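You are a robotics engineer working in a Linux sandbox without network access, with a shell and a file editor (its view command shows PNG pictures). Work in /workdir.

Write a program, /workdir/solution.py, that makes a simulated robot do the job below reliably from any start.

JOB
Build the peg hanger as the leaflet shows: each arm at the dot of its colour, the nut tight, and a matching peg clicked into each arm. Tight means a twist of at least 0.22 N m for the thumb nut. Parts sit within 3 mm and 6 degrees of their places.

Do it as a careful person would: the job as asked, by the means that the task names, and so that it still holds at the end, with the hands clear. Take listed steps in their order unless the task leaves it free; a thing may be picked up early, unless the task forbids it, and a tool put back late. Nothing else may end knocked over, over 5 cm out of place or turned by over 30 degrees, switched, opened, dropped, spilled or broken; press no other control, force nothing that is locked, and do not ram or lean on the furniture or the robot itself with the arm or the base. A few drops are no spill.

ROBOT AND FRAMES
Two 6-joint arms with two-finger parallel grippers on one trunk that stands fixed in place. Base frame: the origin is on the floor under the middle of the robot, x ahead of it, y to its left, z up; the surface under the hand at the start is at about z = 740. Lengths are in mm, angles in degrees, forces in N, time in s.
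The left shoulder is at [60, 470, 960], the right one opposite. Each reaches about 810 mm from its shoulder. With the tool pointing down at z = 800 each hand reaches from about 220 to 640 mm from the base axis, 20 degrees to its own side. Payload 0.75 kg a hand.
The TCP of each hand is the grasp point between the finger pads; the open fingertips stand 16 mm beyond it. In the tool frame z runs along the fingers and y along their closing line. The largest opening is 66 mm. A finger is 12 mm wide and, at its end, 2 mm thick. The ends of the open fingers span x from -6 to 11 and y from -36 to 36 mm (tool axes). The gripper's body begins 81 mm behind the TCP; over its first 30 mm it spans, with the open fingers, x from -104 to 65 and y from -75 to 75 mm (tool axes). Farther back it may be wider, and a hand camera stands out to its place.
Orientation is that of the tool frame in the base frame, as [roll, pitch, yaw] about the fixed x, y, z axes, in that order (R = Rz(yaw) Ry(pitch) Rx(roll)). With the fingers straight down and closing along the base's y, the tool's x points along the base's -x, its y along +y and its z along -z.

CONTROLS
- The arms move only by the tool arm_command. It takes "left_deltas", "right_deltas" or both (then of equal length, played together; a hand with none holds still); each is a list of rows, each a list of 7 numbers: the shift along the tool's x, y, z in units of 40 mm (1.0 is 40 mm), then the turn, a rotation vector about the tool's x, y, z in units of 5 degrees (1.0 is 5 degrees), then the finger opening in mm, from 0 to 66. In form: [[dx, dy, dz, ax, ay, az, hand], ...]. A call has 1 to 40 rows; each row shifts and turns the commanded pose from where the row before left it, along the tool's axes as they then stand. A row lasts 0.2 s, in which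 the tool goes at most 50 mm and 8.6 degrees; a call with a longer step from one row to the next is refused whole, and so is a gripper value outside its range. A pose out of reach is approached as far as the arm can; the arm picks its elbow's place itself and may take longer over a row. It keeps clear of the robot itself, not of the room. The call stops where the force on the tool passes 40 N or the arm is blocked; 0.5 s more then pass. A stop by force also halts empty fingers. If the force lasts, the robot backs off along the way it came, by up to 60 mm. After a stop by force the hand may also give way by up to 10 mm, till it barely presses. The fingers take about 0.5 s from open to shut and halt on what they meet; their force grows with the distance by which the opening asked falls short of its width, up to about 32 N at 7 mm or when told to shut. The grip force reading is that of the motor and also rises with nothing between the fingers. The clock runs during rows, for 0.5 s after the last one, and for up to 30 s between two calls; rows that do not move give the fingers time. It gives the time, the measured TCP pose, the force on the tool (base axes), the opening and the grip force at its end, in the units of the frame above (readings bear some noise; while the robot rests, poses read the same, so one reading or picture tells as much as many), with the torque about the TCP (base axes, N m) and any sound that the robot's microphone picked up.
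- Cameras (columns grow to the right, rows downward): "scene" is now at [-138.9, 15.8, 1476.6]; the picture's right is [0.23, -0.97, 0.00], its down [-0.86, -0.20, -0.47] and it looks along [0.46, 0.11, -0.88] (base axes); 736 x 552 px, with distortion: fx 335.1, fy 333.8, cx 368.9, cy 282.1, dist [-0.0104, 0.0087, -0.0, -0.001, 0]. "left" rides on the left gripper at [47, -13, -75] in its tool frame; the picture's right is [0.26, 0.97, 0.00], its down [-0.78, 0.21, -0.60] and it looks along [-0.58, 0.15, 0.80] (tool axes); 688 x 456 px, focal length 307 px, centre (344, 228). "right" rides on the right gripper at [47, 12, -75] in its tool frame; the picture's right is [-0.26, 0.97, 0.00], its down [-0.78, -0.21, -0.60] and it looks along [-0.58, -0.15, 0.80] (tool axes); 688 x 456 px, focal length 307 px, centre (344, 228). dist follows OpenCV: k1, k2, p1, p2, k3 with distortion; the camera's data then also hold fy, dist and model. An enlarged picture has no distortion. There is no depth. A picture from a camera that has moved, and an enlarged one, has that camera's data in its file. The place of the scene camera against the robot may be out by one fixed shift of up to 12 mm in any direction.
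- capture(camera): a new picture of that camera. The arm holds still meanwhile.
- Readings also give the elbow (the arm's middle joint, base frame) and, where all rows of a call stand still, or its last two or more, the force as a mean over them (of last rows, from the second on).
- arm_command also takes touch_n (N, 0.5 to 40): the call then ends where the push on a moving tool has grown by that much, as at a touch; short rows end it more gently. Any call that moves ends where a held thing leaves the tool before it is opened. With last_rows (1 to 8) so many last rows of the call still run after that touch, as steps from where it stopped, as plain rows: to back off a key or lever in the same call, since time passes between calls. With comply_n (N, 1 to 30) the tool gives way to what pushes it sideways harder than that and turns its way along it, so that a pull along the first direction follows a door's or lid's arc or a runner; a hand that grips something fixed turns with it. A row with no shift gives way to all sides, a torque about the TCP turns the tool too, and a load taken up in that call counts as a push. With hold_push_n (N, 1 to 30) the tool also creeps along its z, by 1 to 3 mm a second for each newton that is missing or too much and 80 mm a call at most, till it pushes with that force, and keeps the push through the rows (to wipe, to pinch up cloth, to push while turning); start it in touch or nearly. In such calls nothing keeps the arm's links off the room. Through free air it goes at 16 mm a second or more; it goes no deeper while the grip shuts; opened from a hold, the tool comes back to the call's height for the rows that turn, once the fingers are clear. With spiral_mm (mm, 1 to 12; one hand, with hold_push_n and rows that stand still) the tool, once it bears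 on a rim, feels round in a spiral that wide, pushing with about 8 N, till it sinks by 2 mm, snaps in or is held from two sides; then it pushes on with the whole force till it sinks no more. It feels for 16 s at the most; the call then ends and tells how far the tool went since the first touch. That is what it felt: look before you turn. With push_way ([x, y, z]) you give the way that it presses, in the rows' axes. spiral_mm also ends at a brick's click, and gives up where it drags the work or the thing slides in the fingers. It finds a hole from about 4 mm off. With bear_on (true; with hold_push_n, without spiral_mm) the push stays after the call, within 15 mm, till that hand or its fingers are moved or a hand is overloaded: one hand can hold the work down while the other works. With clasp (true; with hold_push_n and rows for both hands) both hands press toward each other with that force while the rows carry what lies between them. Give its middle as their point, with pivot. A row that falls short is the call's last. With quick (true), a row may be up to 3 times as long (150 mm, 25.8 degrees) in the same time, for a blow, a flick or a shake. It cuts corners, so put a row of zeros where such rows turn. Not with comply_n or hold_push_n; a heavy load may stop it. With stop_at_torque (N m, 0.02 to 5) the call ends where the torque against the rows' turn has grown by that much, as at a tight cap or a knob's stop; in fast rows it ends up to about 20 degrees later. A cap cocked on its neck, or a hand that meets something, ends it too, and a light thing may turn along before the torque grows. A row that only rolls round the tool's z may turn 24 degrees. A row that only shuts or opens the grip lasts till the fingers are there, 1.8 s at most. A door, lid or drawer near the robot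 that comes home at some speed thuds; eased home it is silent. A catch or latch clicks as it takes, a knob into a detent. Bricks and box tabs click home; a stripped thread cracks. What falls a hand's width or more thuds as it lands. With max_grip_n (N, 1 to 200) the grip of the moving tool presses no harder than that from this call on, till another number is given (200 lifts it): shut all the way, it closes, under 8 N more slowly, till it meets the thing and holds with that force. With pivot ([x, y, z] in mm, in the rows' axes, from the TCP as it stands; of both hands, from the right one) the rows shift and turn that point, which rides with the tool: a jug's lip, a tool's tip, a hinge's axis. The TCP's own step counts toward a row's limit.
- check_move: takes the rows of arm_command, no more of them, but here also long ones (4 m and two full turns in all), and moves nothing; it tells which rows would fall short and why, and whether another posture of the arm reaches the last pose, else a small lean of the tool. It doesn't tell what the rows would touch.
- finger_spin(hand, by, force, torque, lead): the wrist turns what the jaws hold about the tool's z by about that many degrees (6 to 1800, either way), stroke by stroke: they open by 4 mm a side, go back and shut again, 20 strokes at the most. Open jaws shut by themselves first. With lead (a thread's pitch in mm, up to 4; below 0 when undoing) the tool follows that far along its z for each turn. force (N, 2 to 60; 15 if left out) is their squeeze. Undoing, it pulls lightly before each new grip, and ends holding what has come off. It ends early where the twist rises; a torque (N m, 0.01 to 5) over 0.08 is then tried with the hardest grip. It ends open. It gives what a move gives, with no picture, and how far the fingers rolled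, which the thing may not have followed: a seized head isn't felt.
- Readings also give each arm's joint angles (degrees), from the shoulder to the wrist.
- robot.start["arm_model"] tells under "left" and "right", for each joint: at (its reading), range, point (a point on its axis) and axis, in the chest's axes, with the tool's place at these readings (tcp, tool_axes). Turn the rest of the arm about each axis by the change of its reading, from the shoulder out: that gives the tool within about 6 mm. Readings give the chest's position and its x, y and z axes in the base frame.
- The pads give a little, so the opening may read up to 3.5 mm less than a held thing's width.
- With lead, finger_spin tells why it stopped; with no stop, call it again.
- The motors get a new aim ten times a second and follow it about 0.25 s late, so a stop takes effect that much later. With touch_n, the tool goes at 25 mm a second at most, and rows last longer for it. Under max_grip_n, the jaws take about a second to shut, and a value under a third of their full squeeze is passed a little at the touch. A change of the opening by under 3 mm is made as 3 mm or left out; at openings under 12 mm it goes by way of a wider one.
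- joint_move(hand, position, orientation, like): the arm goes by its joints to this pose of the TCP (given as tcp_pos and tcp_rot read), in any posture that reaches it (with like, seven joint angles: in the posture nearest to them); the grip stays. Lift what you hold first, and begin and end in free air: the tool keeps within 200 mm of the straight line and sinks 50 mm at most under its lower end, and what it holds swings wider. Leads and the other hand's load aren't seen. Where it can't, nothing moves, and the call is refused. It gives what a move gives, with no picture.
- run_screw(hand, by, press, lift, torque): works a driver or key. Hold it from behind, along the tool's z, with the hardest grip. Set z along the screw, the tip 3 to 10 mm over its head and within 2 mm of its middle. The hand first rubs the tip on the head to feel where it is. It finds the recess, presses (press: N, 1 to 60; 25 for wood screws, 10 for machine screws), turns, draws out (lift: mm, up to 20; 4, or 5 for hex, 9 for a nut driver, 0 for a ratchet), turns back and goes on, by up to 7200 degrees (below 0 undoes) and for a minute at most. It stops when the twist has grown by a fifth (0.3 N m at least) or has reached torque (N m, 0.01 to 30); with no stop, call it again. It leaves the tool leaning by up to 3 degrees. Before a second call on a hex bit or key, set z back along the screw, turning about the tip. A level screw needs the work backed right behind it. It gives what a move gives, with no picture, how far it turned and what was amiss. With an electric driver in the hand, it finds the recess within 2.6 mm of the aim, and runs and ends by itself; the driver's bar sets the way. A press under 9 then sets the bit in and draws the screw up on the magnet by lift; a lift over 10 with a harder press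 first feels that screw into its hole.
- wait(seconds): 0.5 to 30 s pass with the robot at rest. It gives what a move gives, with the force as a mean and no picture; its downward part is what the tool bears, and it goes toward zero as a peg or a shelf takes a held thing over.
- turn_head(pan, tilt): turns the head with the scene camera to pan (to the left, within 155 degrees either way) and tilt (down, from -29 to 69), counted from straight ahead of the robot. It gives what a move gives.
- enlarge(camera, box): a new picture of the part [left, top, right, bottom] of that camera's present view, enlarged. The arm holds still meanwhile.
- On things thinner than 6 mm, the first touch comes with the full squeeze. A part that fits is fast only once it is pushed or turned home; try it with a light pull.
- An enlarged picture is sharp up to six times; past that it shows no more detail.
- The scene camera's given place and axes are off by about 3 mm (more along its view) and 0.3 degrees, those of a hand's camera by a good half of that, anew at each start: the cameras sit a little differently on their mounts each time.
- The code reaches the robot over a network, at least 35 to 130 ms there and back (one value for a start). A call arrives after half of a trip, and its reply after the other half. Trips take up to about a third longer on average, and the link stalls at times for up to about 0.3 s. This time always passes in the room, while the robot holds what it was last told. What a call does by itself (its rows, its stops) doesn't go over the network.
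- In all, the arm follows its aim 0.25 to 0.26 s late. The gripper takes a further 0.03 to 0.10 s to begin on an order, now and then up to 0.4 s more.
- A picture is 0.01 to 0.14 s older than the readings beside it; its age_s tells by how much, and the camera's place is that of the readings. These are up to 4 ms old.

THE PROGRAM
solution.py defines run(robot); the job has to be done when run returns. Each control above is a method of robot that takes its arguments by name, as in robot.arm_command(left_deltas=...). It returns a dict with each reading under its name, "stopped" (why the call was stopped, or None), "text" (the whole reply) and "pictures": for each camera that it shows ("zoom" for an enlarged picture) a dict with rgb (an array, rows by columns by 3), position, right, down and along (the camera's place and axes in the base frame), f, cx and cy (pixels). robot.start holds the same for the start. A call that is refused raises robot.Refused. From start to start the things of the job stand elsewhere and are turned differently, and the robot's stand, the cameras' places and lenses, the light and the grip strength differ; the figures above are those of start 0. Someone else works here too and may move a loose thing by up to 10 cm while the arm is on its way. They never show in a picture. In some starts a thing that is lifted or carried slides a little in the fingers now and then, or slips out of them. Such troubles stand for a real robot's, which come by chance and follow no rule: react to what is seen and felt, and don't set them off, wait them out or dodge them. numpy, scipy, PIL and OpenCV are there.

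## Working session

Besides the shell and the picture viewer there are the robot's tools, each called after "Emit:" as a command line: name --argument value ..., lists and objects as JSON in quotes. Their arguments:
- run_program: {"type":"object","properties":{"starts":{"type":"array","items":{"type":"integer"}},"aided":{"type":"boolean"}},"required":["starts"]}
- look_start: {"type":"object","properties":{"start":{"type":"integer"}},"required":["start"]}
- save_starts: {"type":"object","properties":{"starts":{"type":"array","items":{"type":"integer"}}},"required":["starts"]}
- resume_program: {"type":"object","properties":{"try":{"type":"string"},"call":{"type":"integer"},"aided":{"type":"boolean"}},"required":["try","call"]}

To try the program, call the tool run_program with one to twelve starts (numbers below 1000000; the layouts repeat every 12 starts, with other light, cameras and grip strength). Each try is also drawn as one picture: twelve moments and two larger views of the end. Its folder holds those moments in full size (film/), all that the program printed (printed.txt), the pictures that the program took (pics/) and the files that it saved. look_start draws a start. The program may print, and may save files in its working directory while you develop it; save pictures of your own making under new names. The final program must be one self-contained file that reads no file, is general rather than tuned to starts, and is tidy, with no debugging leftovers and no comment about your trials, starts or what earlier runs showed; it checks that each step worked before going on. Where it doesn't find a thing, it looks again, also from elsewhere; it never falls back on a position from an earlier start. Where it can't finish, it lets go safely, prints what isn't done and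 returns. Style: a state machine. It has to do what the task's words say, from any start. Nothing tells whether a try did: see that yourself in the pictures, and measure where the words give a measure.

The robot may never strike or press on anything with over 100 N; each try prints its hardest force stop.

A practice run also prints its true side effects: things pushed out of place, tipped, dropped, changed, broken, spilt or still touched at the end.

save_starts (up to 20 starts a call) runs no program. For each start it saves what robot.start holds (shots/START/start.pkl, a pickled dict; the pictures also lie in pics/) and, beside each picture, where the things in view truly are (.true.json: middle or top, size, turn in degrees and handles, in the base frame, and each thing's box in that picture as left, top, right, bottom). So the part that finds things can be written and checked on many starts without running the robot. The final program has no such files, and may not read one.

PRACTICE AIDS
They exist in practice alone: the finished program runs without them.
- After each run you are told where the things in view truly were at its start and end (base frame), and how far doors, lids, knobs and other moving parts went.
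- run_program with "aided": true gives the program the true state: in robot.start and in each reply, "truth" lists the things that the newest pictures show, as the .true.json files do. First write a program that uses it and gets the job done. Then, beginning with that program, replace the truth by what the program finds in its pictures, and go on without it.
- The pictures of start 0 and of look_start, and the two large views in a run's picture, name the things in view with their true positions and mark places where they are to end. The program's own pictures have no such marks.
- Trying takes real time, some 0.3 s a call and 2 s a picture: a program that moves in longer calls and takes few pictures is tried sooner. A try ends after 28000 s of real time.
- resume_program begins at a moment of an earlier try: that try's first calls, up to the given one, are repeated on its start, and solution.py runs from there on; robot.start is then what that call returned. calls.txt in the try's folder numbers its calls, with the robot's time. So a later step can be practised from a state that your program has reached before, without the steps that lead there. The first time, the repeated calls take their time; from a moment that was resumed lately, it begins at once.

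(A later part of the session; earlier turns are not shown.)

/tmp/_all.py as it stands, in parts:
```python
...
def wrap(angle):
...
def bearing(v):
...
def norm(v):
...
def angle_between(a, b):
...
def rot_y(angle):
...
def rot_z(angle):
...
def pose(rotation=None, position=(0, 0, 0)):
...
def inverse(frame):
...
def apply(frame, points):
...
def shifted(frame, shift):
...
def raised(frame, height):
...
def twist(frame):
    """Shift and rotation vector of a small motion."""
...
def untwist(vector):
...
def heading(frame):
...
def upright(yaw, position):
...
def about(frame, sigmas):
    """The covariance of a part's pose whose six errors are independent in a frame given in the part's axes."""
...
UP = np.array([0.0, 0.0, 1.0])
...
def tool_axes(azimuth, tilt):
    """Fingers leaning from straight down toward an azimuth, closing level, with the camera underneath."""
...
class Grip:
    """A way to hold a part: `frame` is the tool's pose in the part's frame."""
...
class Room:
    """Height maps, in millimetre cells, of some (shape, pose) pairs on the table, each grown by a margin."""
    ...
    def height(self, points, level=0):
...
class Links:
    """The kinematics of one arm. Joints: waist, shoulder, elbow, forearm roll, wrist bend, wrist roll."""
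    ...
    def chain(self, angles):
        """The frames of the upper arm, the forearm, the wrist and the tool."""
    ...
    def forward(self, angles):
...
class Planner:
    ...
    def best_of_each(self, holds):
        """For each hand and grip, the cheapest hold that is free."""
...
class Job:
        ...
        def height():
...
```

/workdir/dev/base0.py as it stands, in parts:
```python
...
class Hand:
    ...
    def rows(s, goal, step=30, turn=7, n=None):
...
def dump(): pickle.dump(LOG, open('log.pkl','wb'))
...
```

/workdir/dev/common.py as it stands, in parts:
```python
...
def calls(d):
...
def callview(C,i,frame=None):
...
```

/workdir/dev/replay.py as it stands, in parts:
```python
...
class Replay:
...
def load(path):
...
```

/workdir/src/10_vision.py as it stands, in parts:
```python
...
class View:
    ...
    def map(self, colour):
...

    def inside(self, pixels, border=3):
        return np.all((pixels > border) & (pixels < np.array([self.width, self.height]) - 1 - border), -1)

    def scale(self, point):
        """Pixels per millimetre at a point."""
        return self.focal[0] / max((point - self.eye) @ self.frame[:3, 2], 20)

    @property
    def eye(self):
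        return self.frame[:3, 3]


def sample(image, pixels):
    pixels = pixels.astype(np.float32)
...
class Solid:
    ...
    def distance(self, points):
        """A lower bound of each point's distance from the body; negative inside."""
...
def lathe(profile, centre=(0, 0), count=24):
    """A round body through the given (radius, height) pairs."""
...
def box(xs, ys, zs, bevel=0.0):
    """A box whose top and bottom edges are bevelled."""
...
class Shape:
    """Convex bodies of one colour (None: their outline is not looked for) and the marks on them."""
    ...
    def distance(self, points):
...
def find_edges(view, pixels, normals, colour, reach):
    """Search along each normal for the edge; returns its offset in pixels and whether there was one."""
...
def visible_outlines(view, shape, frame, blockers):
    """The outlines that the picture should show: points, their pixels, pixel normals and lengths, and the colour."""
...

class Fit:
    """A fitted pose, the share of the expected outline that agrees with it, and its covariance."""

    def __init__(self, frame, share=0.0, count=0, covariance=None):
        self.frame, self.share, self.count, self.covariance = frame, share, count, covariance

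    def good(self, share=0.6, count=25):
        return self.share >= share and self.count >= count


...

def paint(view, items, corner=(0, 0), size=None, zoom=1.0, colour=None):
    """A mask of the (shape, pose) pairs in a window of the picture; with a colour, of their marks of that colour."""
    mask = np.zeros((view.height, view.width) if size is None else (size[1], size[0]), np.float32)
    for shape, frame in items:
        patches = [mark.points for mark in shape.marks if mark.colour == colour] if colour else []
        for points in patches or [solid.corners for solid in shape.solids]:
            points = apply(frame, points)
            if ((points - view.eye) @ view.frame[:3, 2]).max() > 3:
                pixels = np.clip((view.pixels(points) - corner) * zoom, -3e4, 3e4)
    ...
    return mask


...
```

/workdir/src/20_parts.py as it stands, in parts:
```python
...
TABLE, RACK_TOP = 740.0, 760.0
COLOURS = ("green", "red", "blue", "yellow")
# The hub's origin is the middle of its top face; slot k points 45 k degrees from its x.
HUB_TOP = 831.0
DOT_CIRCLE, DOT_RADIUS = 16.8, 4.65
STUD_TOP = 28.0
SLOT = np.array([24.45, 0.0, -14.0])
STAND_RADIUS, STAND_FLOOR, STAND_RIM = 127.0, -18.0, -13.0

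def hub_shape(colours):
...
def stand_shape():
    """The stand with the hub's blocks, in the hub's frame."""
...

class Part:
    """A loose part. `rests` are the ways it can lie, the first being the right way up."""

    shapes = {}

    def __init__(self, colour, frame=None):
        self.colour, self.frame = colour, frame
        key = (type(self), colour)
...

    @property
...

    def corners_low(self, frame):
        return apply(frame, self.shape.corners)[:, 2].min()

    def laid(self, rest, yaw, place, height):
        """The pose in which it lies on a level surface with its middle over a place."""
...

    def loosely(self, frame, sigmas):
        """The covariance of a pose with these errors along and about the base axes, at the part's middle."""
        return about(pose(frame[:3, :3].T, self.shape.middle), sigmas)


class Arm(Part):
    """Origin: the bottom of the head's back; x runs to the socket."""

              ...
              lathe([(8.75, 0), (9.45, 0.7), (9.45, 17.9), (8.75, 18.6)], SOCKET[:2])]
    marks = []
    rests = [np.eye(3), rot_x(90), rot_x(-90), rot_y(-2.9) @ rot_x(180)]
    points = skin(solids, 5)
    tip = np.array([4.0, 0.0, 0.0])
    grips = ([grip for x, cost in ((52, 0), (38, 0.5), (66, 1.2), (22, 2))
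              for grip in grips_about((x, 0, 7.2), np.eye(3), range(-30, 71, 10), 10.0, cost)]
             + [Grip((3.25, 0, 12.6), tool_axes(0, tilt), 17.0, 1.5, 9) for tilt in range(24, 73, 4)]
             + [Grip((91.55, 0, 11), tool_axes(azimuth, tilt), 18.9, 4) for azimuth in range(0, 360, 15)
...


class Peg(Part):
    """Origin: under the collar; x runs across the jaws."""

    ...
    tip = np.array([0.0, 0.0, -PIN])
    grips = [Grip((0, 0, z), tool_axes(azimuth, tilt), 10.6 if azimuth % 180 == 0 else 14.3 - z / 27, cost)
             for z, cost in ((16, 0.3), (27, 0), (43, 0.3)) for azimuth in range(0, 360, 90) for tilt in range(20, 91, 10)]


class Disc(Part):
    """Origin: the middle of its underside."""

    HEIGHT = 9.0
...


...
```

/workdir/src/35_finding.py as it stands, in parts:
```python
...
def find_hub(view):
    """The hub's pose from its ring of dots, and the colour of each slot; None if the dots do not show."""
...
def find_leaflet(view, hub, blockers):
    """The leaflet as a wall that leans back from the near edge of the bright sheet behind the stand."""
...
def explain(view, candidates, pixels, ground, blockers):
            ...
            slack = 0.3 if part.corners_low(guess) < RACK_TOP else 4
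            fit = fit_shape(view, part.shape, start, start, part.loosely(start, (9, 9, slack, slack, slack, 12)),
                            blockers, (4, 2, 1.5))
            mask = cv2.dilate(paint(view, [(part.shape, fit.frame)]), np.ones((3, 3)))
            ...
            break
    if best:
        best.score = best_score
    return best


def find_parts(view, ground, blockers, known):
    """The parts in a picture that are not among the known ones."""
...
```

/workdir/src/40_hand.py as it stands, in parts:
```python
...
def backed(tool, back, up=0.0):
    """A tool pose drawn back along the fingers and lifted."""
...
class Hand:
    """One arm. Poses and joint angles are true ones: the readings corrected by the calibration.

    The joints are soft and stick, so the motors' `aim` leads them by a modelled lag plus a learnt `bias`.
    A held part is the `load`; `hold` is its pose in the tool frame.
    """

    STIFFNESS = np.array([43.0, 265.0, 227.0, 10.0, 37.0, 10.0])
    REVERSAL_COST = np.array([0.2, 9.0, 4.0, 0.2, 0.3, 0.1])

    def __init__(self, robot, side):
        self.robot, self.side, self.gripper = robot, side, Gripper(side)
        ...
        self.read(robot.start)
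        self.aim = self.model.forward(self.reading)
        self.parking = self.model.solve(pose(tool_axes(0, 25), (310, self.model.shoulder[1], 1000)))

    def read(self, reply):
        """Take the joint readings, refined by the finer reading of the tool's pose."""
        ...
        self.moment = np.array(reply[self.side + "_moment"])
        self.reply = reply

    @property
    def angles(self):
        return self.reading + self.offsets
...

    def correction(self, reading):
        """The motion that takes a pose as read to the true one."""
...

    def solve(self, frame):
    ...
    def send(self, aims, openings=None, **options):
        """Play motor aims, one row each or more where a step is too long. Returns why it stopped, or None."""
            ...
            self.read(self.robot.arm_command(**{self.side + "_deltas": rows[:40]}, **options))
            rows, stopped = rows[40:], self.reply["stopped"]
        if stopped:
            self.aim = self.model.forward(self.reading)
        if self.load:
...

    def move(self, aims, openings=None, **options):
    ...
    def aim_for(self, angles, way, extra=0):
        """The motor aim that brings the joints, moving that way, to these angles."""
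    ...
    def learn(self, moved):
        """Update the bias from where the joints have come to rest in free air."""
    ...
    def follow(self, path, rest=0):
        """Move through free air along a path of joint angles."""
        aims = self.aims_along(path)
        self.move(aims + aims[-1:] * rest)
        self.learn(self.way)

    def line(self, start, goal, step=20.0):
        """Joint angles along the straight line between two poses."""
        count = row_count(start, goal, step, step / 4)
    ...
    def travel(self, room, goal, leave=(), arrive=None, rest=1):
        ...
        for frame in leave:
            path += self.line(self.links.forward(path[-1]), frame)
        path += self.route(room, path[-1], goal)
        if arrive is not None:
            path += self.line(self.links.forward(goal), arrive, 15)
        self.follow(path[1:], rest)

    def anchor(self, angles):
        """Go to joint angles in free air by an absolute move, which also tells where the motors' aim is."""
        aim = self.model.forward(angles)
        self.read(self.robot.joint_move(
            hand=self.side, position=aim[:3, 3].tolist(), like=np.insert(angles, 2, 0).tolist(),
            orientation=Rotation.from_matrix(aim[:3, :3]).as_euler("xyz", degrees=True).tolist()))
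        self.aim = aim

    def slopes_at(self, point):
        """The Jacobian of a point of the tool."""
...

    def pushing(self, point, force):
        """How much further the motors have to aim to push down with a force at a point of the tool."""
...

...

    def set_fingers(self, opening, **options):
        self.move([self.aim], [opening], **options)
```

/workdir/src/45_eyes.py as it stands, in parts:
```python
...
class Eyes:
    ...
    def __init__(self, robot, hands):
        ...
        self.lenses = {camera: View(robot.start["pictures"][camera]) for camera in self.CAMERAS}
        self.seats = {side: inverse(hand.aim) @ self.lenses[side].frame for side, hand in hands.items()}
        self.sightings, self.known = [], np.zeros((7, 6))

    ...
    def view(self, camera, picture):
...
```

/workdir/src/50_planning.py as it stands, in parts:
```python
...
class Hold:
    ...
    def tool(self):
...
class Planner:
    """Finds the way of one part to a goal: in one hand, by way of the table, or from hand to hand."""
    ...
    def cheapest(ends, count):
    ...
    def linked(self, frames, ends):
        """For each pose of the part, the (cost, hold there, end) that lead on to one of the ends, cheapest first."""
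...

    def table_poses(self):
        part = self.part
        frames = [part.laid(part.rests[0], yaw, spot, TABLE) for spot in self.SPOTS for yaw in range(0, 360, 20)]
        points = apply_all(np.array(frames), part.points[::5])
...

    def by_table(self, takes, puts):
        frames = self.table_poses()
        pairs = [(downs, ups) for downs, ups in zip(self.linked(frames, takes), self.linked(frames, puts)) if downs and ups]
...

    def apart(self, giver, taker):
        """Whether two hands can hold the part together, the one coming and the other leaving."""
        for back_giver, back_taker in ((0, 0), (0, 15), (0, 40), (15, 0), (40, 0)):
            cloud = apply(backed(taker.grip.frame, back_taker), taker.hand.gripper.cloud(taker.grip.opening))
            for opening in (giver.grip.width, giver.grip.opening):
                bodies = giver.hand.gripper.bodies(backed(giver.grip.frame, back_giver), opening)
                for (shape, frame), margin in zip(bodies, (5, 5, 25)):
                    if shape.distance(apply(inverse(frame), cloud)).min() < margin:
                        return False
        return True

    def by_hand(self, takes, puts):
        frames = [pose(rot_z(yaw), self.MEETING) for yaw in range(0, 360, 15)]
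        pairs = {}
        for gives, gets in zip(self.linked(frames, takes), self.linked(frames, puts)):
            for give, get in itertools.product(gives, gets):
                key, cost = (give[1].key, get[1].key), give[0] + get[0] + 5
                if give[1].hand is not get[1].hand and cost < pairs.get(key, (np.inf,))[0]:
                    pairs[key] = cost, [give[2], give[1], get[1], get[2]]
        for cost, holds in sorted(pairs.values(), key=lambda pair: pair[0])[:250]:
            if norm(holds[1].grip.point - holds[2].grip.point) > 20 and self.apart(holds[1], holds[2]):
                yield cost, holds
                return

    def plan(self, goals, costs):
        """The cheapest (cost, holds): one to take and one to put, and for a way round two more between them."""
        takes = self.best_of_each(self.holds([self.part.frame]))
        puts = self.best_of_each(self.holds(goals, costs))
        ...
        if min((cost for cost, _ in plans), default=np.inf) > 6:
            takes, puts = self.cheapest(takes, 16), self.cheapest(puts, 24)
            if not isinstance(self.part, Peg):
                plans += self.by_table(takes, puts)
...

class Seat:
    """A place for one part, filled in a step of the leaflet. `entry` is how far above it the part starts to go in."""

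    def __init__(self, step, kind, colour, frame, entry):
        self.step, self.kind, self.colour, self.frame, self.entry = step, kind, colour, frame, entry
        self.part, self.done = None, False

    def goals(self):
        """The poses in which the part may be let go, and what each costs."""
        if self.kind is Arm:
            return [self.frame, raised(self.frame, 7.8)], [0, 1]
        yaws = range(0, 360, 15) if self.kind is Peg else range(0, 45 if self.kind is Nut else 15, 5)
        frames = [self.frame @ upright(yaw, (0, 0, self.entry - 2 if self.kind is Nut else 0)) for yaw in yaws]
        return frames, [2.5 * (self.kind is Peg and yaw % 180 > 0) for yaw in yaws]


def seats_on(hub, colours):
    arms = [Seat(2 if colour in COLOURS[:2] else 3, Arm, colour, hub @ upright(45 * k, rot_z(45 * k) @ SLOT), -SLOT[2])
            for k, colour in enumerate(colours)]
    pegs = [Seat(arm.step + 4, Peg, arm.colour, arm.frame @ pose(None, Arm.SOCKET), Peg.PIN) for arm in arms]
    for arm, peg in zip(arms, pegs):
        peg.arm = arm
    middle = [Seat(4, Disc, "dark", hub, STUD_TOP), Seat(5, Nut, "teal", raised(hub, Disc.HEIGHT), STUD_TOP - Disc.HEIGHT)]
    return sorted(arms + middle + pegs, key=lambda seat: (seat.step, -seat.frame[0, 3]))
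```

```bash
cd /workdir && cp -r src src_v1 && python3 - <<'E'
def sub(f,a,b):
    s=open(f).read(); assert s.count(a)==1,(f,a,s.count(a)); open(f,'w').write(s.replace(a,b))
def cut(f,a,b,new):
    s=open(f).read(); i=s.index(a); j=s.index(b,i) if b else len(s); open(f,'w').write(s[:i]+new+s[j:])
f='src/10_vision.py'
cut(f,'class Fit:','def paint(','''class Matches:
    """The points of a shape's outlines for which a picture shows an edge within `reach` millimetres."""

    def __init__(self, view, blockers, shape, frame, reach):
        self.view, self.scale = view, view.scale(apply(frame, shape.middle))
        self.noise, self.reach = 0.35 + 0.05 * self.scale, int(np.clip(reach * self.scale, 3, 45))
        rows, self.expected = [np.zeros((0, 8))], 0.0
        for points, pixels, normals, lengths, colour in visible_outlines(view, shape, frame, blockers):
            offsets, found = find_edges(view, pixels, normals, colour, self.reach)
            rows.append(np.column_stack([points, pixels + normals * offsets[:, None], normals, lengths / self.scale])[found])
            self.expected += lengths.sum() / self.scale
        self.points, self.targets, self.normals, lengths = np.split(np.vstack(rows), [3, 5, 7], axis=1)
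        self.lengths = lengths[:, 0]

    def misses(self, frame):
        return ((self.view.pixels(apply(frame, self.points)) - self.targets) * self.normals).sum(1)

    def equations(self, frame, narrowing):
        """The normal equations for a step of the pose; far edges count less as `narrowing` goes from 0 to 1."""
        miss, width = self.misses(frame), max(self.reach / 2 / 4 ** narrowing, self.noise)
        slopes = np.column_stack([(self.misses(frame @ untwist(step)) - miss) * 100 for step in np.eye(6) * 0.01])
        independent = min(len(miss), 30) * self.lengths / self.lengths.sum()
        weights = independent / self.noise ** 2 / (1 + (miss / (1.5 * width)) ** 2) ** 2
        return slopes.T @ (slopes * weights[:, None]), slopes.T @ (weights * miss)

    def agreeing(self, frame):
        return self.lengths[np.abs(self.misses(frame)) < 2 * self.noise + 0.1 * self.scale]


class Fit:
    """A fitted pose, the share of the expected outline that agrees with it, and its covariance."""

    def __init__(self, frame, share=0.0, count=0, covariance=None):
        self.frame, self.share, self.count, self.covariance = frame, share, count, covariance

    def good(self, share=0.6, count=25):
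        return self.share >= share and self.count >= count


def fit_shape(sights, shape, start, spread, reaches=(3.0, 1.5, 0.8, 0.5)):
    """Refine a pose until the shape's outlines lie on the edges in some (view, blockers) pairs.

    `spread` is the uncertainty of the starting pose, as six sigmas or a covariance in the shape's axes;
    `reaches` are the search distances of the rounds in millimetres.
    """
    spread = np.asarray(spread, float)
    stiffness = np.linalg.inv(spread) if spread.ndim == 2 else np.diag(spread ** -2.0)
    frame = start
    for reach in reaches:
        matches = [Matches(view, blockers, shape, frame, reach) for view, blockers in sights]
        useful = [match for match in matches if len(match.points) >= 8]
        if not useful:
            return Fit(start)
        for narrowing in np.linspace(0, 1, 5):
            squares, pulls = zip(*(match.equations(frame, narrowing) for match in useful))
            information = sum(squares) + stiffness
            frame = frame @ untwist(-np.linalg.solve(information, sum(pulls) + stiffness @ twist(inverse(start) @ frame)))
    agreeing = np.concatenate([match.agreeing(frame) for match in useful])
    return Fit(frame, agreeing.sum() / sum(match.expected for match in matches), len(agreeing), np.linalg.inv(information))


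''')
f='src/20_parts.py'
sub(f,"HUB_TOP = 831.0","HUB_TOP = 833.0")
sub(f,"127.0, -18.0, -13.0","127.0, -18.0, -14.0")
cut(f,'class Part:','    def corners_low','''class Thing:
    """A shape at a pose."""

    def __init__(self, shape, frame):
        self.shape, self.frame = shape, frame

    @property
    def middle(self):
        return apply(self.frame, self.shape.middle)

    @property
    def corners(self):
        return apply(self.frame, self.shape.corners)

    @property
    def item(self):
        return self.shape, self.frame

    def loosely(self, frame, sigmas):
        """The covariance of a pose with these errors along and about the base axes, at the thing's middle."""
        return about(pose(frame[:3, :3].T, self.shape.middle), sigmas)


class Part(Thing):
    """A loose part. `rests` are the ways it can lie, the first being the right way up; `tip` goes in first."""

    shapes = {}

    def __init__(self, colour, frame=None):
        key = (type(self), colour)
        if key not in self.shapes:
            self.shapes[key] = Shape(self.solids, colour, self.marks)
        super().__init__(self.shapes[key], frame)
        self.colour, self.name = colour, f"{colour} {type(self).__name__.lower()}"

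''')
sub(f,'''
    def loosely(self, frame, sigmas):
        """The covariance of a pose with these errors along and about the base axes, at the part's middle."""
        return about(pose(frame[:3, :3].T, self.shape.middle), sigmas)
''','')
sub(f,"for tilt in range(24, 73, 4)]","for tilt in (*range(24, 50, 4), *range(50, 66, 2))]")
sub(f,"((52, 0), (38, 0.5), (66, 1.2), (22, 2))","((53, 0), (38, 0.5), (66, 1.2), (22, 2))")
cut(f,"    grips = [Grip((0, 0, z), tool_axes(azimuth, tilt), 10.6","\n\nclass Disc",'''    grips = [Grip((0, 0, z), tool_axes(azimuth + flip, tilt), width, cost)
             for azimuth, z, width, cost in ((0, 51, 10.6, 0.2), (0, 34, 10.6, 0), (0, 22, 10.6, 0.2),
                                             (90, 44, 12.6, 0.2), (90, 22, 13.5, 0.2))
             for flip in (0, 180) for tilt in (10, 20, 30, 38, 46, 54, 62, 69, 76, 83, 90)]
''')
f='src/35_finding.py'
sub(f,'''fit_shape(view, part.shape, start, start, part.loosely(start, (9, 9, slack, slack, slack, 12)),
                            blockers, (4, 2, 1.5))''','''fit_shape([(view, blockers)], part.shape, start, part.loosely(start, (9, 9, slack, slack, slack, 12)),
                            (4, 2, 1.5))''')
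sub(f,'''    if best:
        best.score = best_score
''','')
f='src/40_hand.py'
sub(f,'''        self.aim = self.model.forward(self.reading)
        self.parking = self.model.solve(pose(tool_axes(0, 25), (310, self.model.shoulder[1], 1000)))''',
'''        self.aim, self.adrift = self.model.forward(self.reading), True
        self.parking = self.model.solve(pose(tool_axes(38 * self.links.sign, 30), (320, -440 * self.links.sign, 1030)))''')
sub(f,'''    A held part is the `load`''','''    A stop or a row that falls short moves the aim by an unknown amount; the hand is then `adrift`.
    A held part is the `load`''')
sub(f,'''    REVERSAL_COST = np.array([0.2, 9.0, 4.0, 0.2, 0.3, 0.1])
''','''    REVERSAL_COST = np.array([0.2, 9.0, 4.0, 0.2, 0.3, 0.1])
    FOREARM = Shape([box((-32, 32), (-32, 32), (-20, Links.FOREARM + 20))])
''')
sub(f,'''    def correction(self, reading):''','''    @property
    def bodies(self):
        forearm = self.FOREARM, self.links.chain(self.angles)[1]
        return self.gripper.bodies(self.frame, self.width + 1) + [forearm]

    def correction(self, reading):''')
sub(f,'''            rows, stopped = rows[40:], self.reply["stopped"]
''','''            rows, stopped = rows[40:], self.reply["stopped"]
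            self.adrift |= bool(stopped) or "out of reach" in self.reply["text"]
''')
sub(f,'''        self.move(aims + aims[-1:] * rest)
        self.learn(self.way)
''','''        self.move(aims + aims[-1:] * rest)
        self.learn(self.way)
        if self.adrift or np.abs(self.bias).max() > 2.5:
            self.anchor(path[-1])
''')
sub(f,'''            path += self.line(self.links.forward(path[-1]), frame)
        path += self.route''','''            path += self.line(self.links.forward(path[-1]), frame)
        if self.adrift and leave:
            self.follow(path[1:])
            path = [self.angles]
        path += self.route''')
sub(f,'''        aim = self.model.forward(angles)
        self.read(self.robot.joint_move(''','''        self.bias, self.way = np.zeros((2, 6))
        aim = self.aim_for(angles, self.way)
        self.read(self.robot.joint_move(''')
sub(f,'''        self.aim = aim

''','''        self.aim, self.adrift = aim, False

''')
sub(f,'''        self.reply = reply
''','''        self.reply = reply
        if self.load:
            self.load.frame = self.frame @ self.hold
''')
sub(f,'''            self.aim = self.model.forward(self.reading)
        if self.load:
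            self.load.frame = self.frame @ self.hold
        return stopped''','''            self.aim = self.model.forward(self.reading)
        return stopped''')
cut(f,'    def pushing(','    def set_fingers','''    def exert(self, point, force, torque=0.0, rows=2):
        """Shift the aim until a point of the tool pushes down with a force and twists clockwise with a torque."""
        metres = np.repeat([np.degrees(0.001), 1], 3)
        felt = self.slopes_at(np.zeros(3)).T @ (metres * np.r_[self.force, self.moment])
        wanted = self.slopes_at(point).T @ (metres * [0, 0, force, 0, 0, torque])
        start, change = self.model.solve(self.aim), np.degrees((felt - wanted) / self.STIFFNESS)
        self.way = np.zeros(6)
        return self.send([self.model.forward(start + change * (row + 1) / rows) for row in range(rows)])

    def heard(self, sound):
        return sound in self.reply["text"]

''')
f='src/45_eyes.py'
sub(f,"inverse(hand.aim) @ self.lenses[side].frame","inverse(hand.frame) @ self.lenses[side].frame")
f='src/50_planning.py'
cut(f,'    def apart(','    def plan(','''    def apart(self, giver, taker):
        """Whether two hands can hold the part together, the one coming and the other leaving."""
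        for back_giver, back_taker in ((0, 0), (0, 15), (0, 40), (15, 0), (40, 0)):
            cloud = apply(backed(taker.grip.frame, back_taker), taker.hand.gripper.cloud(taker.grip.opening))
            for opening in (giver.grip.width, giver.grip.opening):
                bodies = giver.hand.gripper.bodies(backed(giver.grip.frame, back_giver), opening)
                for (shape, frame), margin in zip(bodies, (7, 7, 22)):
                    if shape.distance(apply(inverse(frame), cloud)).min() < margin:
                        return False
        return True

    def by_hand(self, takes, puts):
        frames = [pose(rot_z(yaw) @ rest, self.MEETING) for yaw in range(0, 360, 15) for rest in self.part.airs]
        pairs = {}
        for gives, gets in zip(self.linked(frames, takes), self.linked(frames, puts)):
            for give, get in itertools.product(gives, gets):
                key, cost = (give[1].key, get[1].key), give[0] + get[0] + 5
                if give[1].hand is not get[1].hand and cost < pairs.get(key, (np.inf,))[0]:
                    pairs[key] = cost, [give[2], give[1], get[1], get[2]]
        for cost, holds in sorted(pairs.values(), key=lambda pair: pair[0]):
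            give, get = holds[1:3]
            facing = (give.tool[1, 2] - get.tool[1, 2]) * give.hand.links.sign > 0.6
            if facing and norm(give.grip.point - get.grip.point) > 15 and self.apart(give, get):
                yield cost, holds
                return

''')
sub(f,'''            takes, puts = self.cheapest(takes, 16), self.cheapest(puts, 24)
''','''            takes, puts = self.cheapest(takes, 40), self.cheapest(puts, 60)
''')
sub(f,'''    def table_poses(self):
        part = self.part
        frames = [part.laid(part.rests[0], yaw, spot, TABLE) for spot in self.SPOTS for yaw in range(0, 360, 20)]''',
'''    def table_poses(self, rests):
        part = self.part
        frames = [part.laid(rest, yaw, spot, TABLE) for rest in rests for spot in self.SPOTS for yaw in range(0, 360, 20)]''')
sub(f,"frames = self.table_poses()","frames = self.table_poses(self.part.rests[:1])")
cut(f,'class Seat:',None,'''class Seat:
    """A place for one part on the hub or on a seated arm, filled in a step of the leaflet.

    `entry` is how far above its place the part starts to go in.
    """

    def __init__(self, step, kind, colour, base, local, entry):
        self.step, self.kind, self.colour, self.base, self.local, self.entry = step, kind, colour, base, local, entry
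        self.part, self.done = None, False

    @property
    def host(self):
        return self.base.part if isinstance(self.base, Seat) else self.base

    @property
    def frame(self):
        frame = (self.host or self.base).frame @ self.local
        return upright(heading(frame), frame[:3, 3])

    def goals(self):
        """The poses in which the part may be let go, and what each costs."""
        if self.kind is Arm:
            return [self.frame, raised(self.frame, 7.8), raised(self.frame, 7.8) @ pose(rot_y(-4))], [0, 1, 2]
        yaws = np.arange(0, {Peg: 360, Nut: 45, Disc: 15}[self.kind], 7.5)
        frames = [self.frame @ upright(yaw, (0, 0, self.entry - 2 if self.kind is Nut else 0)) for yaw in yaws]
        return frames, [2.5 * (self.kind is Peg and yaw % 180 > 0) for yaw in yaws]


def seats_on(hub, colours):
    arms = [Seat(2 if colour in COLOURS[:2] else 3, Arm, colour, hub, upright(45 * k, rot_z(45 * k) @ SLOT), -SLOT[2])
            for k, colour in enumerate(colours)]
    pegs = [Seat(arm.step + 4, Peg, arm.colour, arm, pose(None, Arm.SOCKET), Peg.PIN) for arm in arms]
    middle = [Seat(4, Disc, "dark", hub, np.eye(4), STUD_TOP),
              Seat(5, Nut, "teal", hub, pose(None, Disc.HEIGHT * UP), STUD_TOP - Disc.HEIGHT)]
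    return sorted(arms + middle + pegs, key=lambda seat: (seat.step, -seat.frame[0, 3]))
''')
f='src/20_parts.py'
sub(f,'''    shapes = {}

''','''    shapes, marks, airs = {}, [], [np.eye(3)]

''')
s=open(f).read().replace("    marks = []\n",""); open(f,'w').write(s)
E
cat > dev/v17.py <<'E'
import time
from common import *
from replay import Replay
def desc(h):
    T=h.tool; q=h.hand.links.solve(T)
    return '%s(%d,%d az%d t%d%s b%d w%d c%.1f)'%(h.hand.side[0].upper(),h.grip.point[0],h.grip.point[2],bearing(T[:3,2]),angle_between(T[:3,2],-UP),'^' if T[2,0]>0.01 else '',q[2]-11.2,q[4],h.cost)
def layout(k):
    fn=f'/tmp/lay{k}.pkl'; d=f'/workdir/runs/010_start{k}'; C=calls(d); s=callview(C,4); v=callview(C,5); R=Replay(d)
    hands={x:Hand(R,x) for x in('left','right')}
    HUB,cols=find_hub(v); sh=hub_shape(cols); HUB=fit_shape([(v,[])],sh,HUB,[15,15,.1,.3,.3,5]).frame
    stand=(stand_shape(),HUB); leaf=find_leaflet(s,HUB,[stand])
    ground=lambda p: HUB_TOP+STAND_FLOOR if norm((p-HUB[:3,3])[:2])<105 else TABLE
    truth=[x for i in (6,7) for x in C[i][2]['truth']]; found=[]
    if os.path.exists(fn): found=[globals()[n](c,F) for n,c,F in pickle.load(open(fn,'rb'))]
    else:
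        for i in (6,7):
            found+=find_parts(callview(C,i),ground,[stand,(sh,HUB)],[p.item for p in found]+[(Shape([lathe([(46,-18),(46,0)])]),HUB),leaf])
        pickle.dump([(type(p).__name__,p.colour,p.frame) for p in found],open(fn,'wb'))
    off=np.median([min((np.array(x['centre'])-p.middle for x in truth),key=norm) for p in found],0)*[1,1,0]
    HUB=upright(heading(HUB),HUB[:3,3]+off); stand=(stand[0],HUB)
    yaw=[x['yaw'] for x in truth if 'peg' in x['name']][0]
    for p in found:
        p.frame=shifted(p.frame,off)
        if isinstance(p,Peg): p.frame=upright(yaw,[*p.frame[:2,3],760])
    return hands,Thing(sh,HUB),cols,[stand,(sh,HUB),leaf],found
if __name__=='__main__':
  for k in map(int,sys.argv[2:]):
    hands,hub,cols,fix,found=layout(k); worst=float(sys.argv[1])
    print('layout',k%12,hub.frame[:2,3].round(),len(found)); T=time.time()
    for seat in seats_on(hub,cols):
        t=time.time(); plans=[]
        for p in [p for p in found if type(p) is seat.kind and p.colour==seat.colour and not hasattr(p,'used')]:
            room=Room(fix+[o.item for o in found if o is not p])
            plans.append((*Planner(hands,room,p).plan(*seat.goals()),p))
        c,h,p=min(plans,key=lambda x:x[0]); p.used=1; at=p.middle[:2].round(); p.frame=seat.frame; seat.part=p
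        if c>worst: print('  %-10s %4d %.1f %.1fs'%(p.name,heading(seat.frame),c,time.time()-t),at,' '.join(map(desc,h or [])), ('yaw%d'%wrap(heading(h[-1].frame)-heading(seat.frame))) if h and seat.kind is Peg else '')
    print('  time',round(time.time()-T))
E
cd dev; (timeout 550 python3 v17.py 4 12 22 > /tmp/o1.txt 2>&1 &  timeout 550 python3 v17.py 4 21 17 > /tmp/o2.txt 2>&1; wait); cat /tmp/o1.txt /tmp/o2.txt
```

```text
layout 0 [521.  52.] 17
  green arm     0 6.6 0.2s [437. 448.] L(91,11 az104 t47 b93 w72 c1.4) L(91,11 az-44 t48 b45 w22 c1.3) 
  red arm     -89 5.3 0.1s [618. 300.] L(38,7 az4 t50 b89 w25 c1.9) L(38,7 az-89 t49 b44 w50 c2.8) 
  green arm  -179 inf 0.1s [652. 195.]  
  yellow arm  -44 4.2 0.1s [600. 486.] L(53,7 az94 t40 b42 w80 c3.0) L(53,7 az-44 t40 b42 w32 c1.2) 
  blue arm     45 5.7 0.1s [603. 355.] L(91,11 az-53 t35 b64 w39 c0.9) L(91,11 az0 t34 b53 w43 c0.8) 
  blue arm   -134 4.8 0.1s [458. 318.] L(53,7 az-34 t0 b89 w44 c0.1) L(53,7 az-100 t0 b91 w43 c0.3) R(53,7 az80 t29 b58 w29 c0.3) R(53,7 az45 t29 b62 w34 c0.1) 
Traceback (most recent call last):
  File "/workdir/dev/v17.py", line 35, in <module>
    c,h,p=min(plans,key=lambda x:x[0]); p.used=1; at=p.middle[:2].round(); p.frame=seat.frame; seat.part=p
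          ~~~^^^^^^^^^^^^^^^^^^^^^^^^^
ValueError: min() iterable argument is empty
layout 9 [571.  -1.] 18
  green arm     0 inf 0.1s [304. 303.]  
  red arm     -89 7.9 0.2s [569. 356.] L(53,7 az95 t0 b61 w59 c0.7) L(53,7 az-59 t0 b76 w51 c0.0) R(53,7 az120 t49 b67 w50 c1.3) R(53,7 az90 t50 b44 w57 c1.9) 
  red arm      90 8.8 0.1s [639. 243.] L(53,7 az0 t30 b58 w32 c0.5) L(53,7 az-140 t29 b80 w54 c1.1) L(53,7 az39 t50 b57 w84 c1.3) L(53,7 az-89 t50 b44 w57 c1.9) 
  green arm  -179 15.6 0.1s [613. 158.] L(91,11 az-79 t47 b41 w55 c3.8) L(91,11 az-15 t48 b61 w51 c1.3) R(53,7 az-60 t49 b62 w89 c1.3) R(53,7 az0 t50 b53 w51 c1.3) 
  yellow arm  -44 9.7 0.1s [479. 197.] L(53,7 az-1 t0 b68 w55 c0.2) L(53,7 az19 t0 b104 w37 c0.4) L(3,12 az-160 t48 b64 w91 c1.2) L(3,12 az-44 t48 b41 w23 c2.4) 
  blue arm     45 9.1 0.1s [666. 282.] L(91,11 az-38 t58 b61 w26 c1.7) L(91,11 az0 t58 b41 w39 c3.4) 
  blue arm   -134 inf 0.0s [407. 112.]  
  yellow arm  135 10.9 0.1s [695. 380.] L(91,11 az17 t35 b50 w32 c0.9) L(91,11 az54 t34 b63 w76 c1.1) L(53,7 az-80 t19 b87 w28 c0.5) L(53,7 az-44 t20 b48 w52 c0.5) 
  green peg     0 inf 0.1s [ 583. -204.]  
  red peg      90 9.2 0.1s [ 560. -298.] R(0,51 az77 t29 b74 w51 c0.9) R(0,51 az59 t29 b62 w55 c0.1) L(0,22 az-120 t69 b63 w77 c1.3) L(0,22 az-89 t69 b56 w65 c1.5) yaw-180
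  blue peg     45 10.0 0.2s [ 627. -263.] R(0,22 az-13 t61 b80 w40 c1.8) R(0,22 az119 t61 b60 w75 c1.2) L(0,44 az-60 t45 b82 w27 c0.1) L(0,44 az-44 t45 b42 w32 c1.5) yaw0
  time 2
layout 5 [520. 101.] 18
  green arm     0 6.7 0.3s [441. 451.] L(91,11 az-45 t35 b111 w28 c1.5) L(91,11 az-30 t34 b41 w38 c1.2) 
  red arm     -90 4.0 0.0s [660. 254.] L(3,12 az-21 t23 b66 w31 c0.0) L(3,12 az-90 t24 b43 w63 c2.5) 
  blue arm     44 5.5 0.2s [635. 352.] L(53,7 az-11 t29 b73 w20 c0.5) L(53,7 az44 t29 b26 w80 c5.1) 
  blue arm   -135 5.0 0.1s [305. 356.] L(53,7 az-150 t0 b125 w26 c0.1) L(53,7 az-135 t0 b24 w85 c5.0) 
  teal nut      0 5.1 0.0s [ 450. -115.] L(0,9 az-39 t47 b45 w21 c2.8) L(0,9 az-7 t48 b79 w33 c1.1) 
  green peg     0 11.4 0.2s [ 542. -108.] R(0,51 az79 t45 b68 w42 c1.1) R(0,51 az59 t45 b81 w29 c0.1) L(0,22 az-120 t54 b57 w75 c1.1) L(0,22 az-52 t54 b58 w24 c3.6) yaw-52
  red peg      89 9.2 0.2s [ 523. -203.] R(0,51 az79 t45 b84 w45 c1.3) R(0,51 az59 t45 b81 w29 c0.1) L(0,22 az-120 t54 b57 w75 c1.1) L(0,22 az-90 t54 b78 w62 c1.3) yaw-180
  blue peg     44 11.0 0.3s [ 513. -250.] R(0,34 az79 t76 b90 w71 c1.8) R(0,34 az120 t76 b64 w80 c1.4) L(0,51 az-59 t38 b72 w42 c0.1) L(0,51 az-30 t38 b70 w28 c2.6) yaw-75
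  yellow peg  134 7.3 0.2s [ 569. -262.] R(0,34 az79 t54 b75 w56 c1.4) R(0,34 az59 t54 b30 w24 c5.9) yaw105
  time 2
```

```bash
cd /workdir/dev && cat > v20.py <<'E'
from v17 import *
def why(k,xy,seatidx=None):
    hands,hub,cols,fix,found=layout(k)
    p=min(found,key=lambda p:norm(p.middle[:2]-xy)); room=Room(fix+[o.item for o in found if o is not p]); P=Planner(hands,room,p)
    print(k,p.name,p.middle,heading(p.frame),'hub',hub.frame[:2,3])
    hs=P.holds([p.frame]); print(' reach',len(hs),'free',len(P.best_of_each(hs)))
    for h in hs[:10]:
        pts=apply(h.tool,h.hand.gripper.cloud(h.grip.opening)); g=h.hand.gripper
        cl=np.r_[pts[:g.tips,2]-room.height(pts[:g.tips],0),pts[g.tips:,2]-room.height(pts[g.tips:],1)]; i=cl.argmin()
        print('   ',desc(h),h.free,cl[i].round(1),apply(inverse(h.tool),pts[i]),pts[i])
    if seatidx is not None:
        s=seats_on(hub,cols)[seatidx]; hs=P.holds(*s.goals()); print(' put reach',len(hs),'free',len(P.best_of_each(hs)))
        for h in hs[:10]:
            pts=apply(h.tool,h.hand.gripper.cloud(h.grip.opening)); g=h.hand.gripper
            cl=np.r_[pts[:g.tips,2]-room.height(pts[:g.tips],0),pts[g.tips:,2]-room.height(pts[g.tips:],1)]; i=cl.argmin()
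            print('   ',desc(h),h.free,cl[i].round(1),apply(inverse(h.tool),pts[i]),pts[i])
if __name__=='__main__':
    why(12,(652,195)); why(21,(304,303),0); why(21,(407,112)); why(21,(583,-204),10)
    print([(p.name,p.middle[:2].round()) for p in layout(12)[4]])
E
python3 v20.py
```

```text
12 green arm [652.46 194.58 747.67] -74.59038737808284 hub [521.05  52.06]
 reach 0 free 0
21 green arm [303.9  302.95 749.32] 92.0496385588609 hub [570.58  -1.08]
 reach 78 free 78
    L(22,7 az92 t30^ b98 w62 c0.3) True 2.6 [-1.5 13.  16.3] [318.04 271.25 743.58]
    L(22,7 az92 t20^ b105 w51 c0.3) True 3.3 [-1.5 13.  16.3] [318.06 270.68 744.27]
    L(22,7 az157 t0 b117 w30 c0.3) True 4.9 [-1.5 13.  16.3] [318.08 269.93 745.9 ]
    L(22,7 az92 t10^ b111 w40 c0.3) True 4.1 [-1.5 13.  16.3] [318.07 270.24 745.05]
    L(38,7 az92 t30^ b101 w60 c0.3) True 2.6 [-1.5 13.  16.3] [317.46 287.24 743.58]
    L(38,7 az92 t20^ b107 w49 c0.3) True 3.3 [-1.5 13.  16.3] [317.48 286.67 744.28]
    L(38,7 az92 t10^ b113 w39 c0.3) True 4.1 [-1.5 13.  16.3] [317.5  286.23 745.06]
    L(38,7 az157 t0 b119 w29 c0.3) True 4.9 [-1.5 13.  16.3] [317.51 285.92 745.91]
    L(53,7 az92 t30^ b104 w58 c0.3) True 2.6 [-1.5 13.  16.3] [316.93 302.23 743.59]
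    L(53,7 az92 t20^ b110 w48 c0.3) True 3.3 [-1.5 13.  16.3] [316.95 301.66 744.28]
 put reach 0 free 0
21 blue arm [407.25 112.37 747.67] -10.870601800743364 hub [570.58  -1.08]
 reach 0 free 0
21 green peg [ 583.25 -203.9   785.5 ] -103.0 hub [570.58  -1.08]
 reach 54 free 23
    R(0,22 az-13 t19 b55 w51 c0.6) True 17.8 [-24.25 -38.15 -38.5 ] [ 582.25 -242.82  841.76]
    R(0,44 az-13 t19 b55 w53 c0.6) True 43.5 [-11.86 -39.8  -47.  ] [ 567.7  -241.16  867.51]
    R(0,44 az-13 t29 b64 w44 c0.7) True 40.2 [-24.25 -37.7  -38.5 ] [ 572.12 -240.02  864.21]
    R(0,22 az-13 t29 b64 w42 c0.7) True 13.6 [-22.38 -37.1  -34.25] [ 572.75 -239.55  837.59]
    R(0,51 az77 t29 b58 w52 c0.8) True 30.4 [ 64.    1.5 -70. ] [ 560.44 -296.03  854.36]
    R(0,34 az77 t29 b59 w50 c0.8) True 13.4 [ 64.    1.5 -70. ] [ 560.44 -296.03  837.36]
    R(0,22 az77 t29 b59 w49 c0.8) True 1.4 [ 64.    1.5 -70. ] [ 560.44 -296.03  825.36]
    R(0,22 az77 t19 b51 w56 c0.8) True 17.2 [ 64.    1.5 -70. ] [ 562.46 -287.28  841.18]
    R(0,34 az77 t19 b51 w57 c0.8) True 29.2 [ 64.    1.5 -70. ] [ 562.46 -287.28  853.18]
    R(0,51 az77 t19 b50 w59 c0.9) True 46.2 [ 64.    1.5 -70. ] [ 562.46 -287.28  870.18]
 put reach 2 free 2
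    R(0,51 az30 t83 b37 w18 c8.6) True 2.4 [ 64.  18. -70.] [598.16 -31.33 838.91]
    R(0,51 az30 t83 b37 w18 c8.6) True 2.4 [ 64.  18. -70.] [598.16 -31.33 838.91]
[('green arm', array([437., 448.])), ('yellow arm', array([443., 184.])), ('blue arm', array([458., 318.])), ('red arm', array([481., 240.])), ('blue arm', array([603., 355.])), ('red arm', array([618., 300.])), ('yellow arm', array([600., 486.])), ('green arm', array([652., 195.])), ('teal nut', array([ 490., -372.])), ('green peg', array([569., -98.])), ('yellow peg', array([ 576., -147.])), ('red peg', array([ 582., -194.])), ('blue peg', array([ 588., -242.])), ('red peg', array([625., -90.])), ('blue peg', array([ 631., -138.])), ('green peg', array([ 638., -186.])), ('yellow peg', array([ 645., -235.]))]
```

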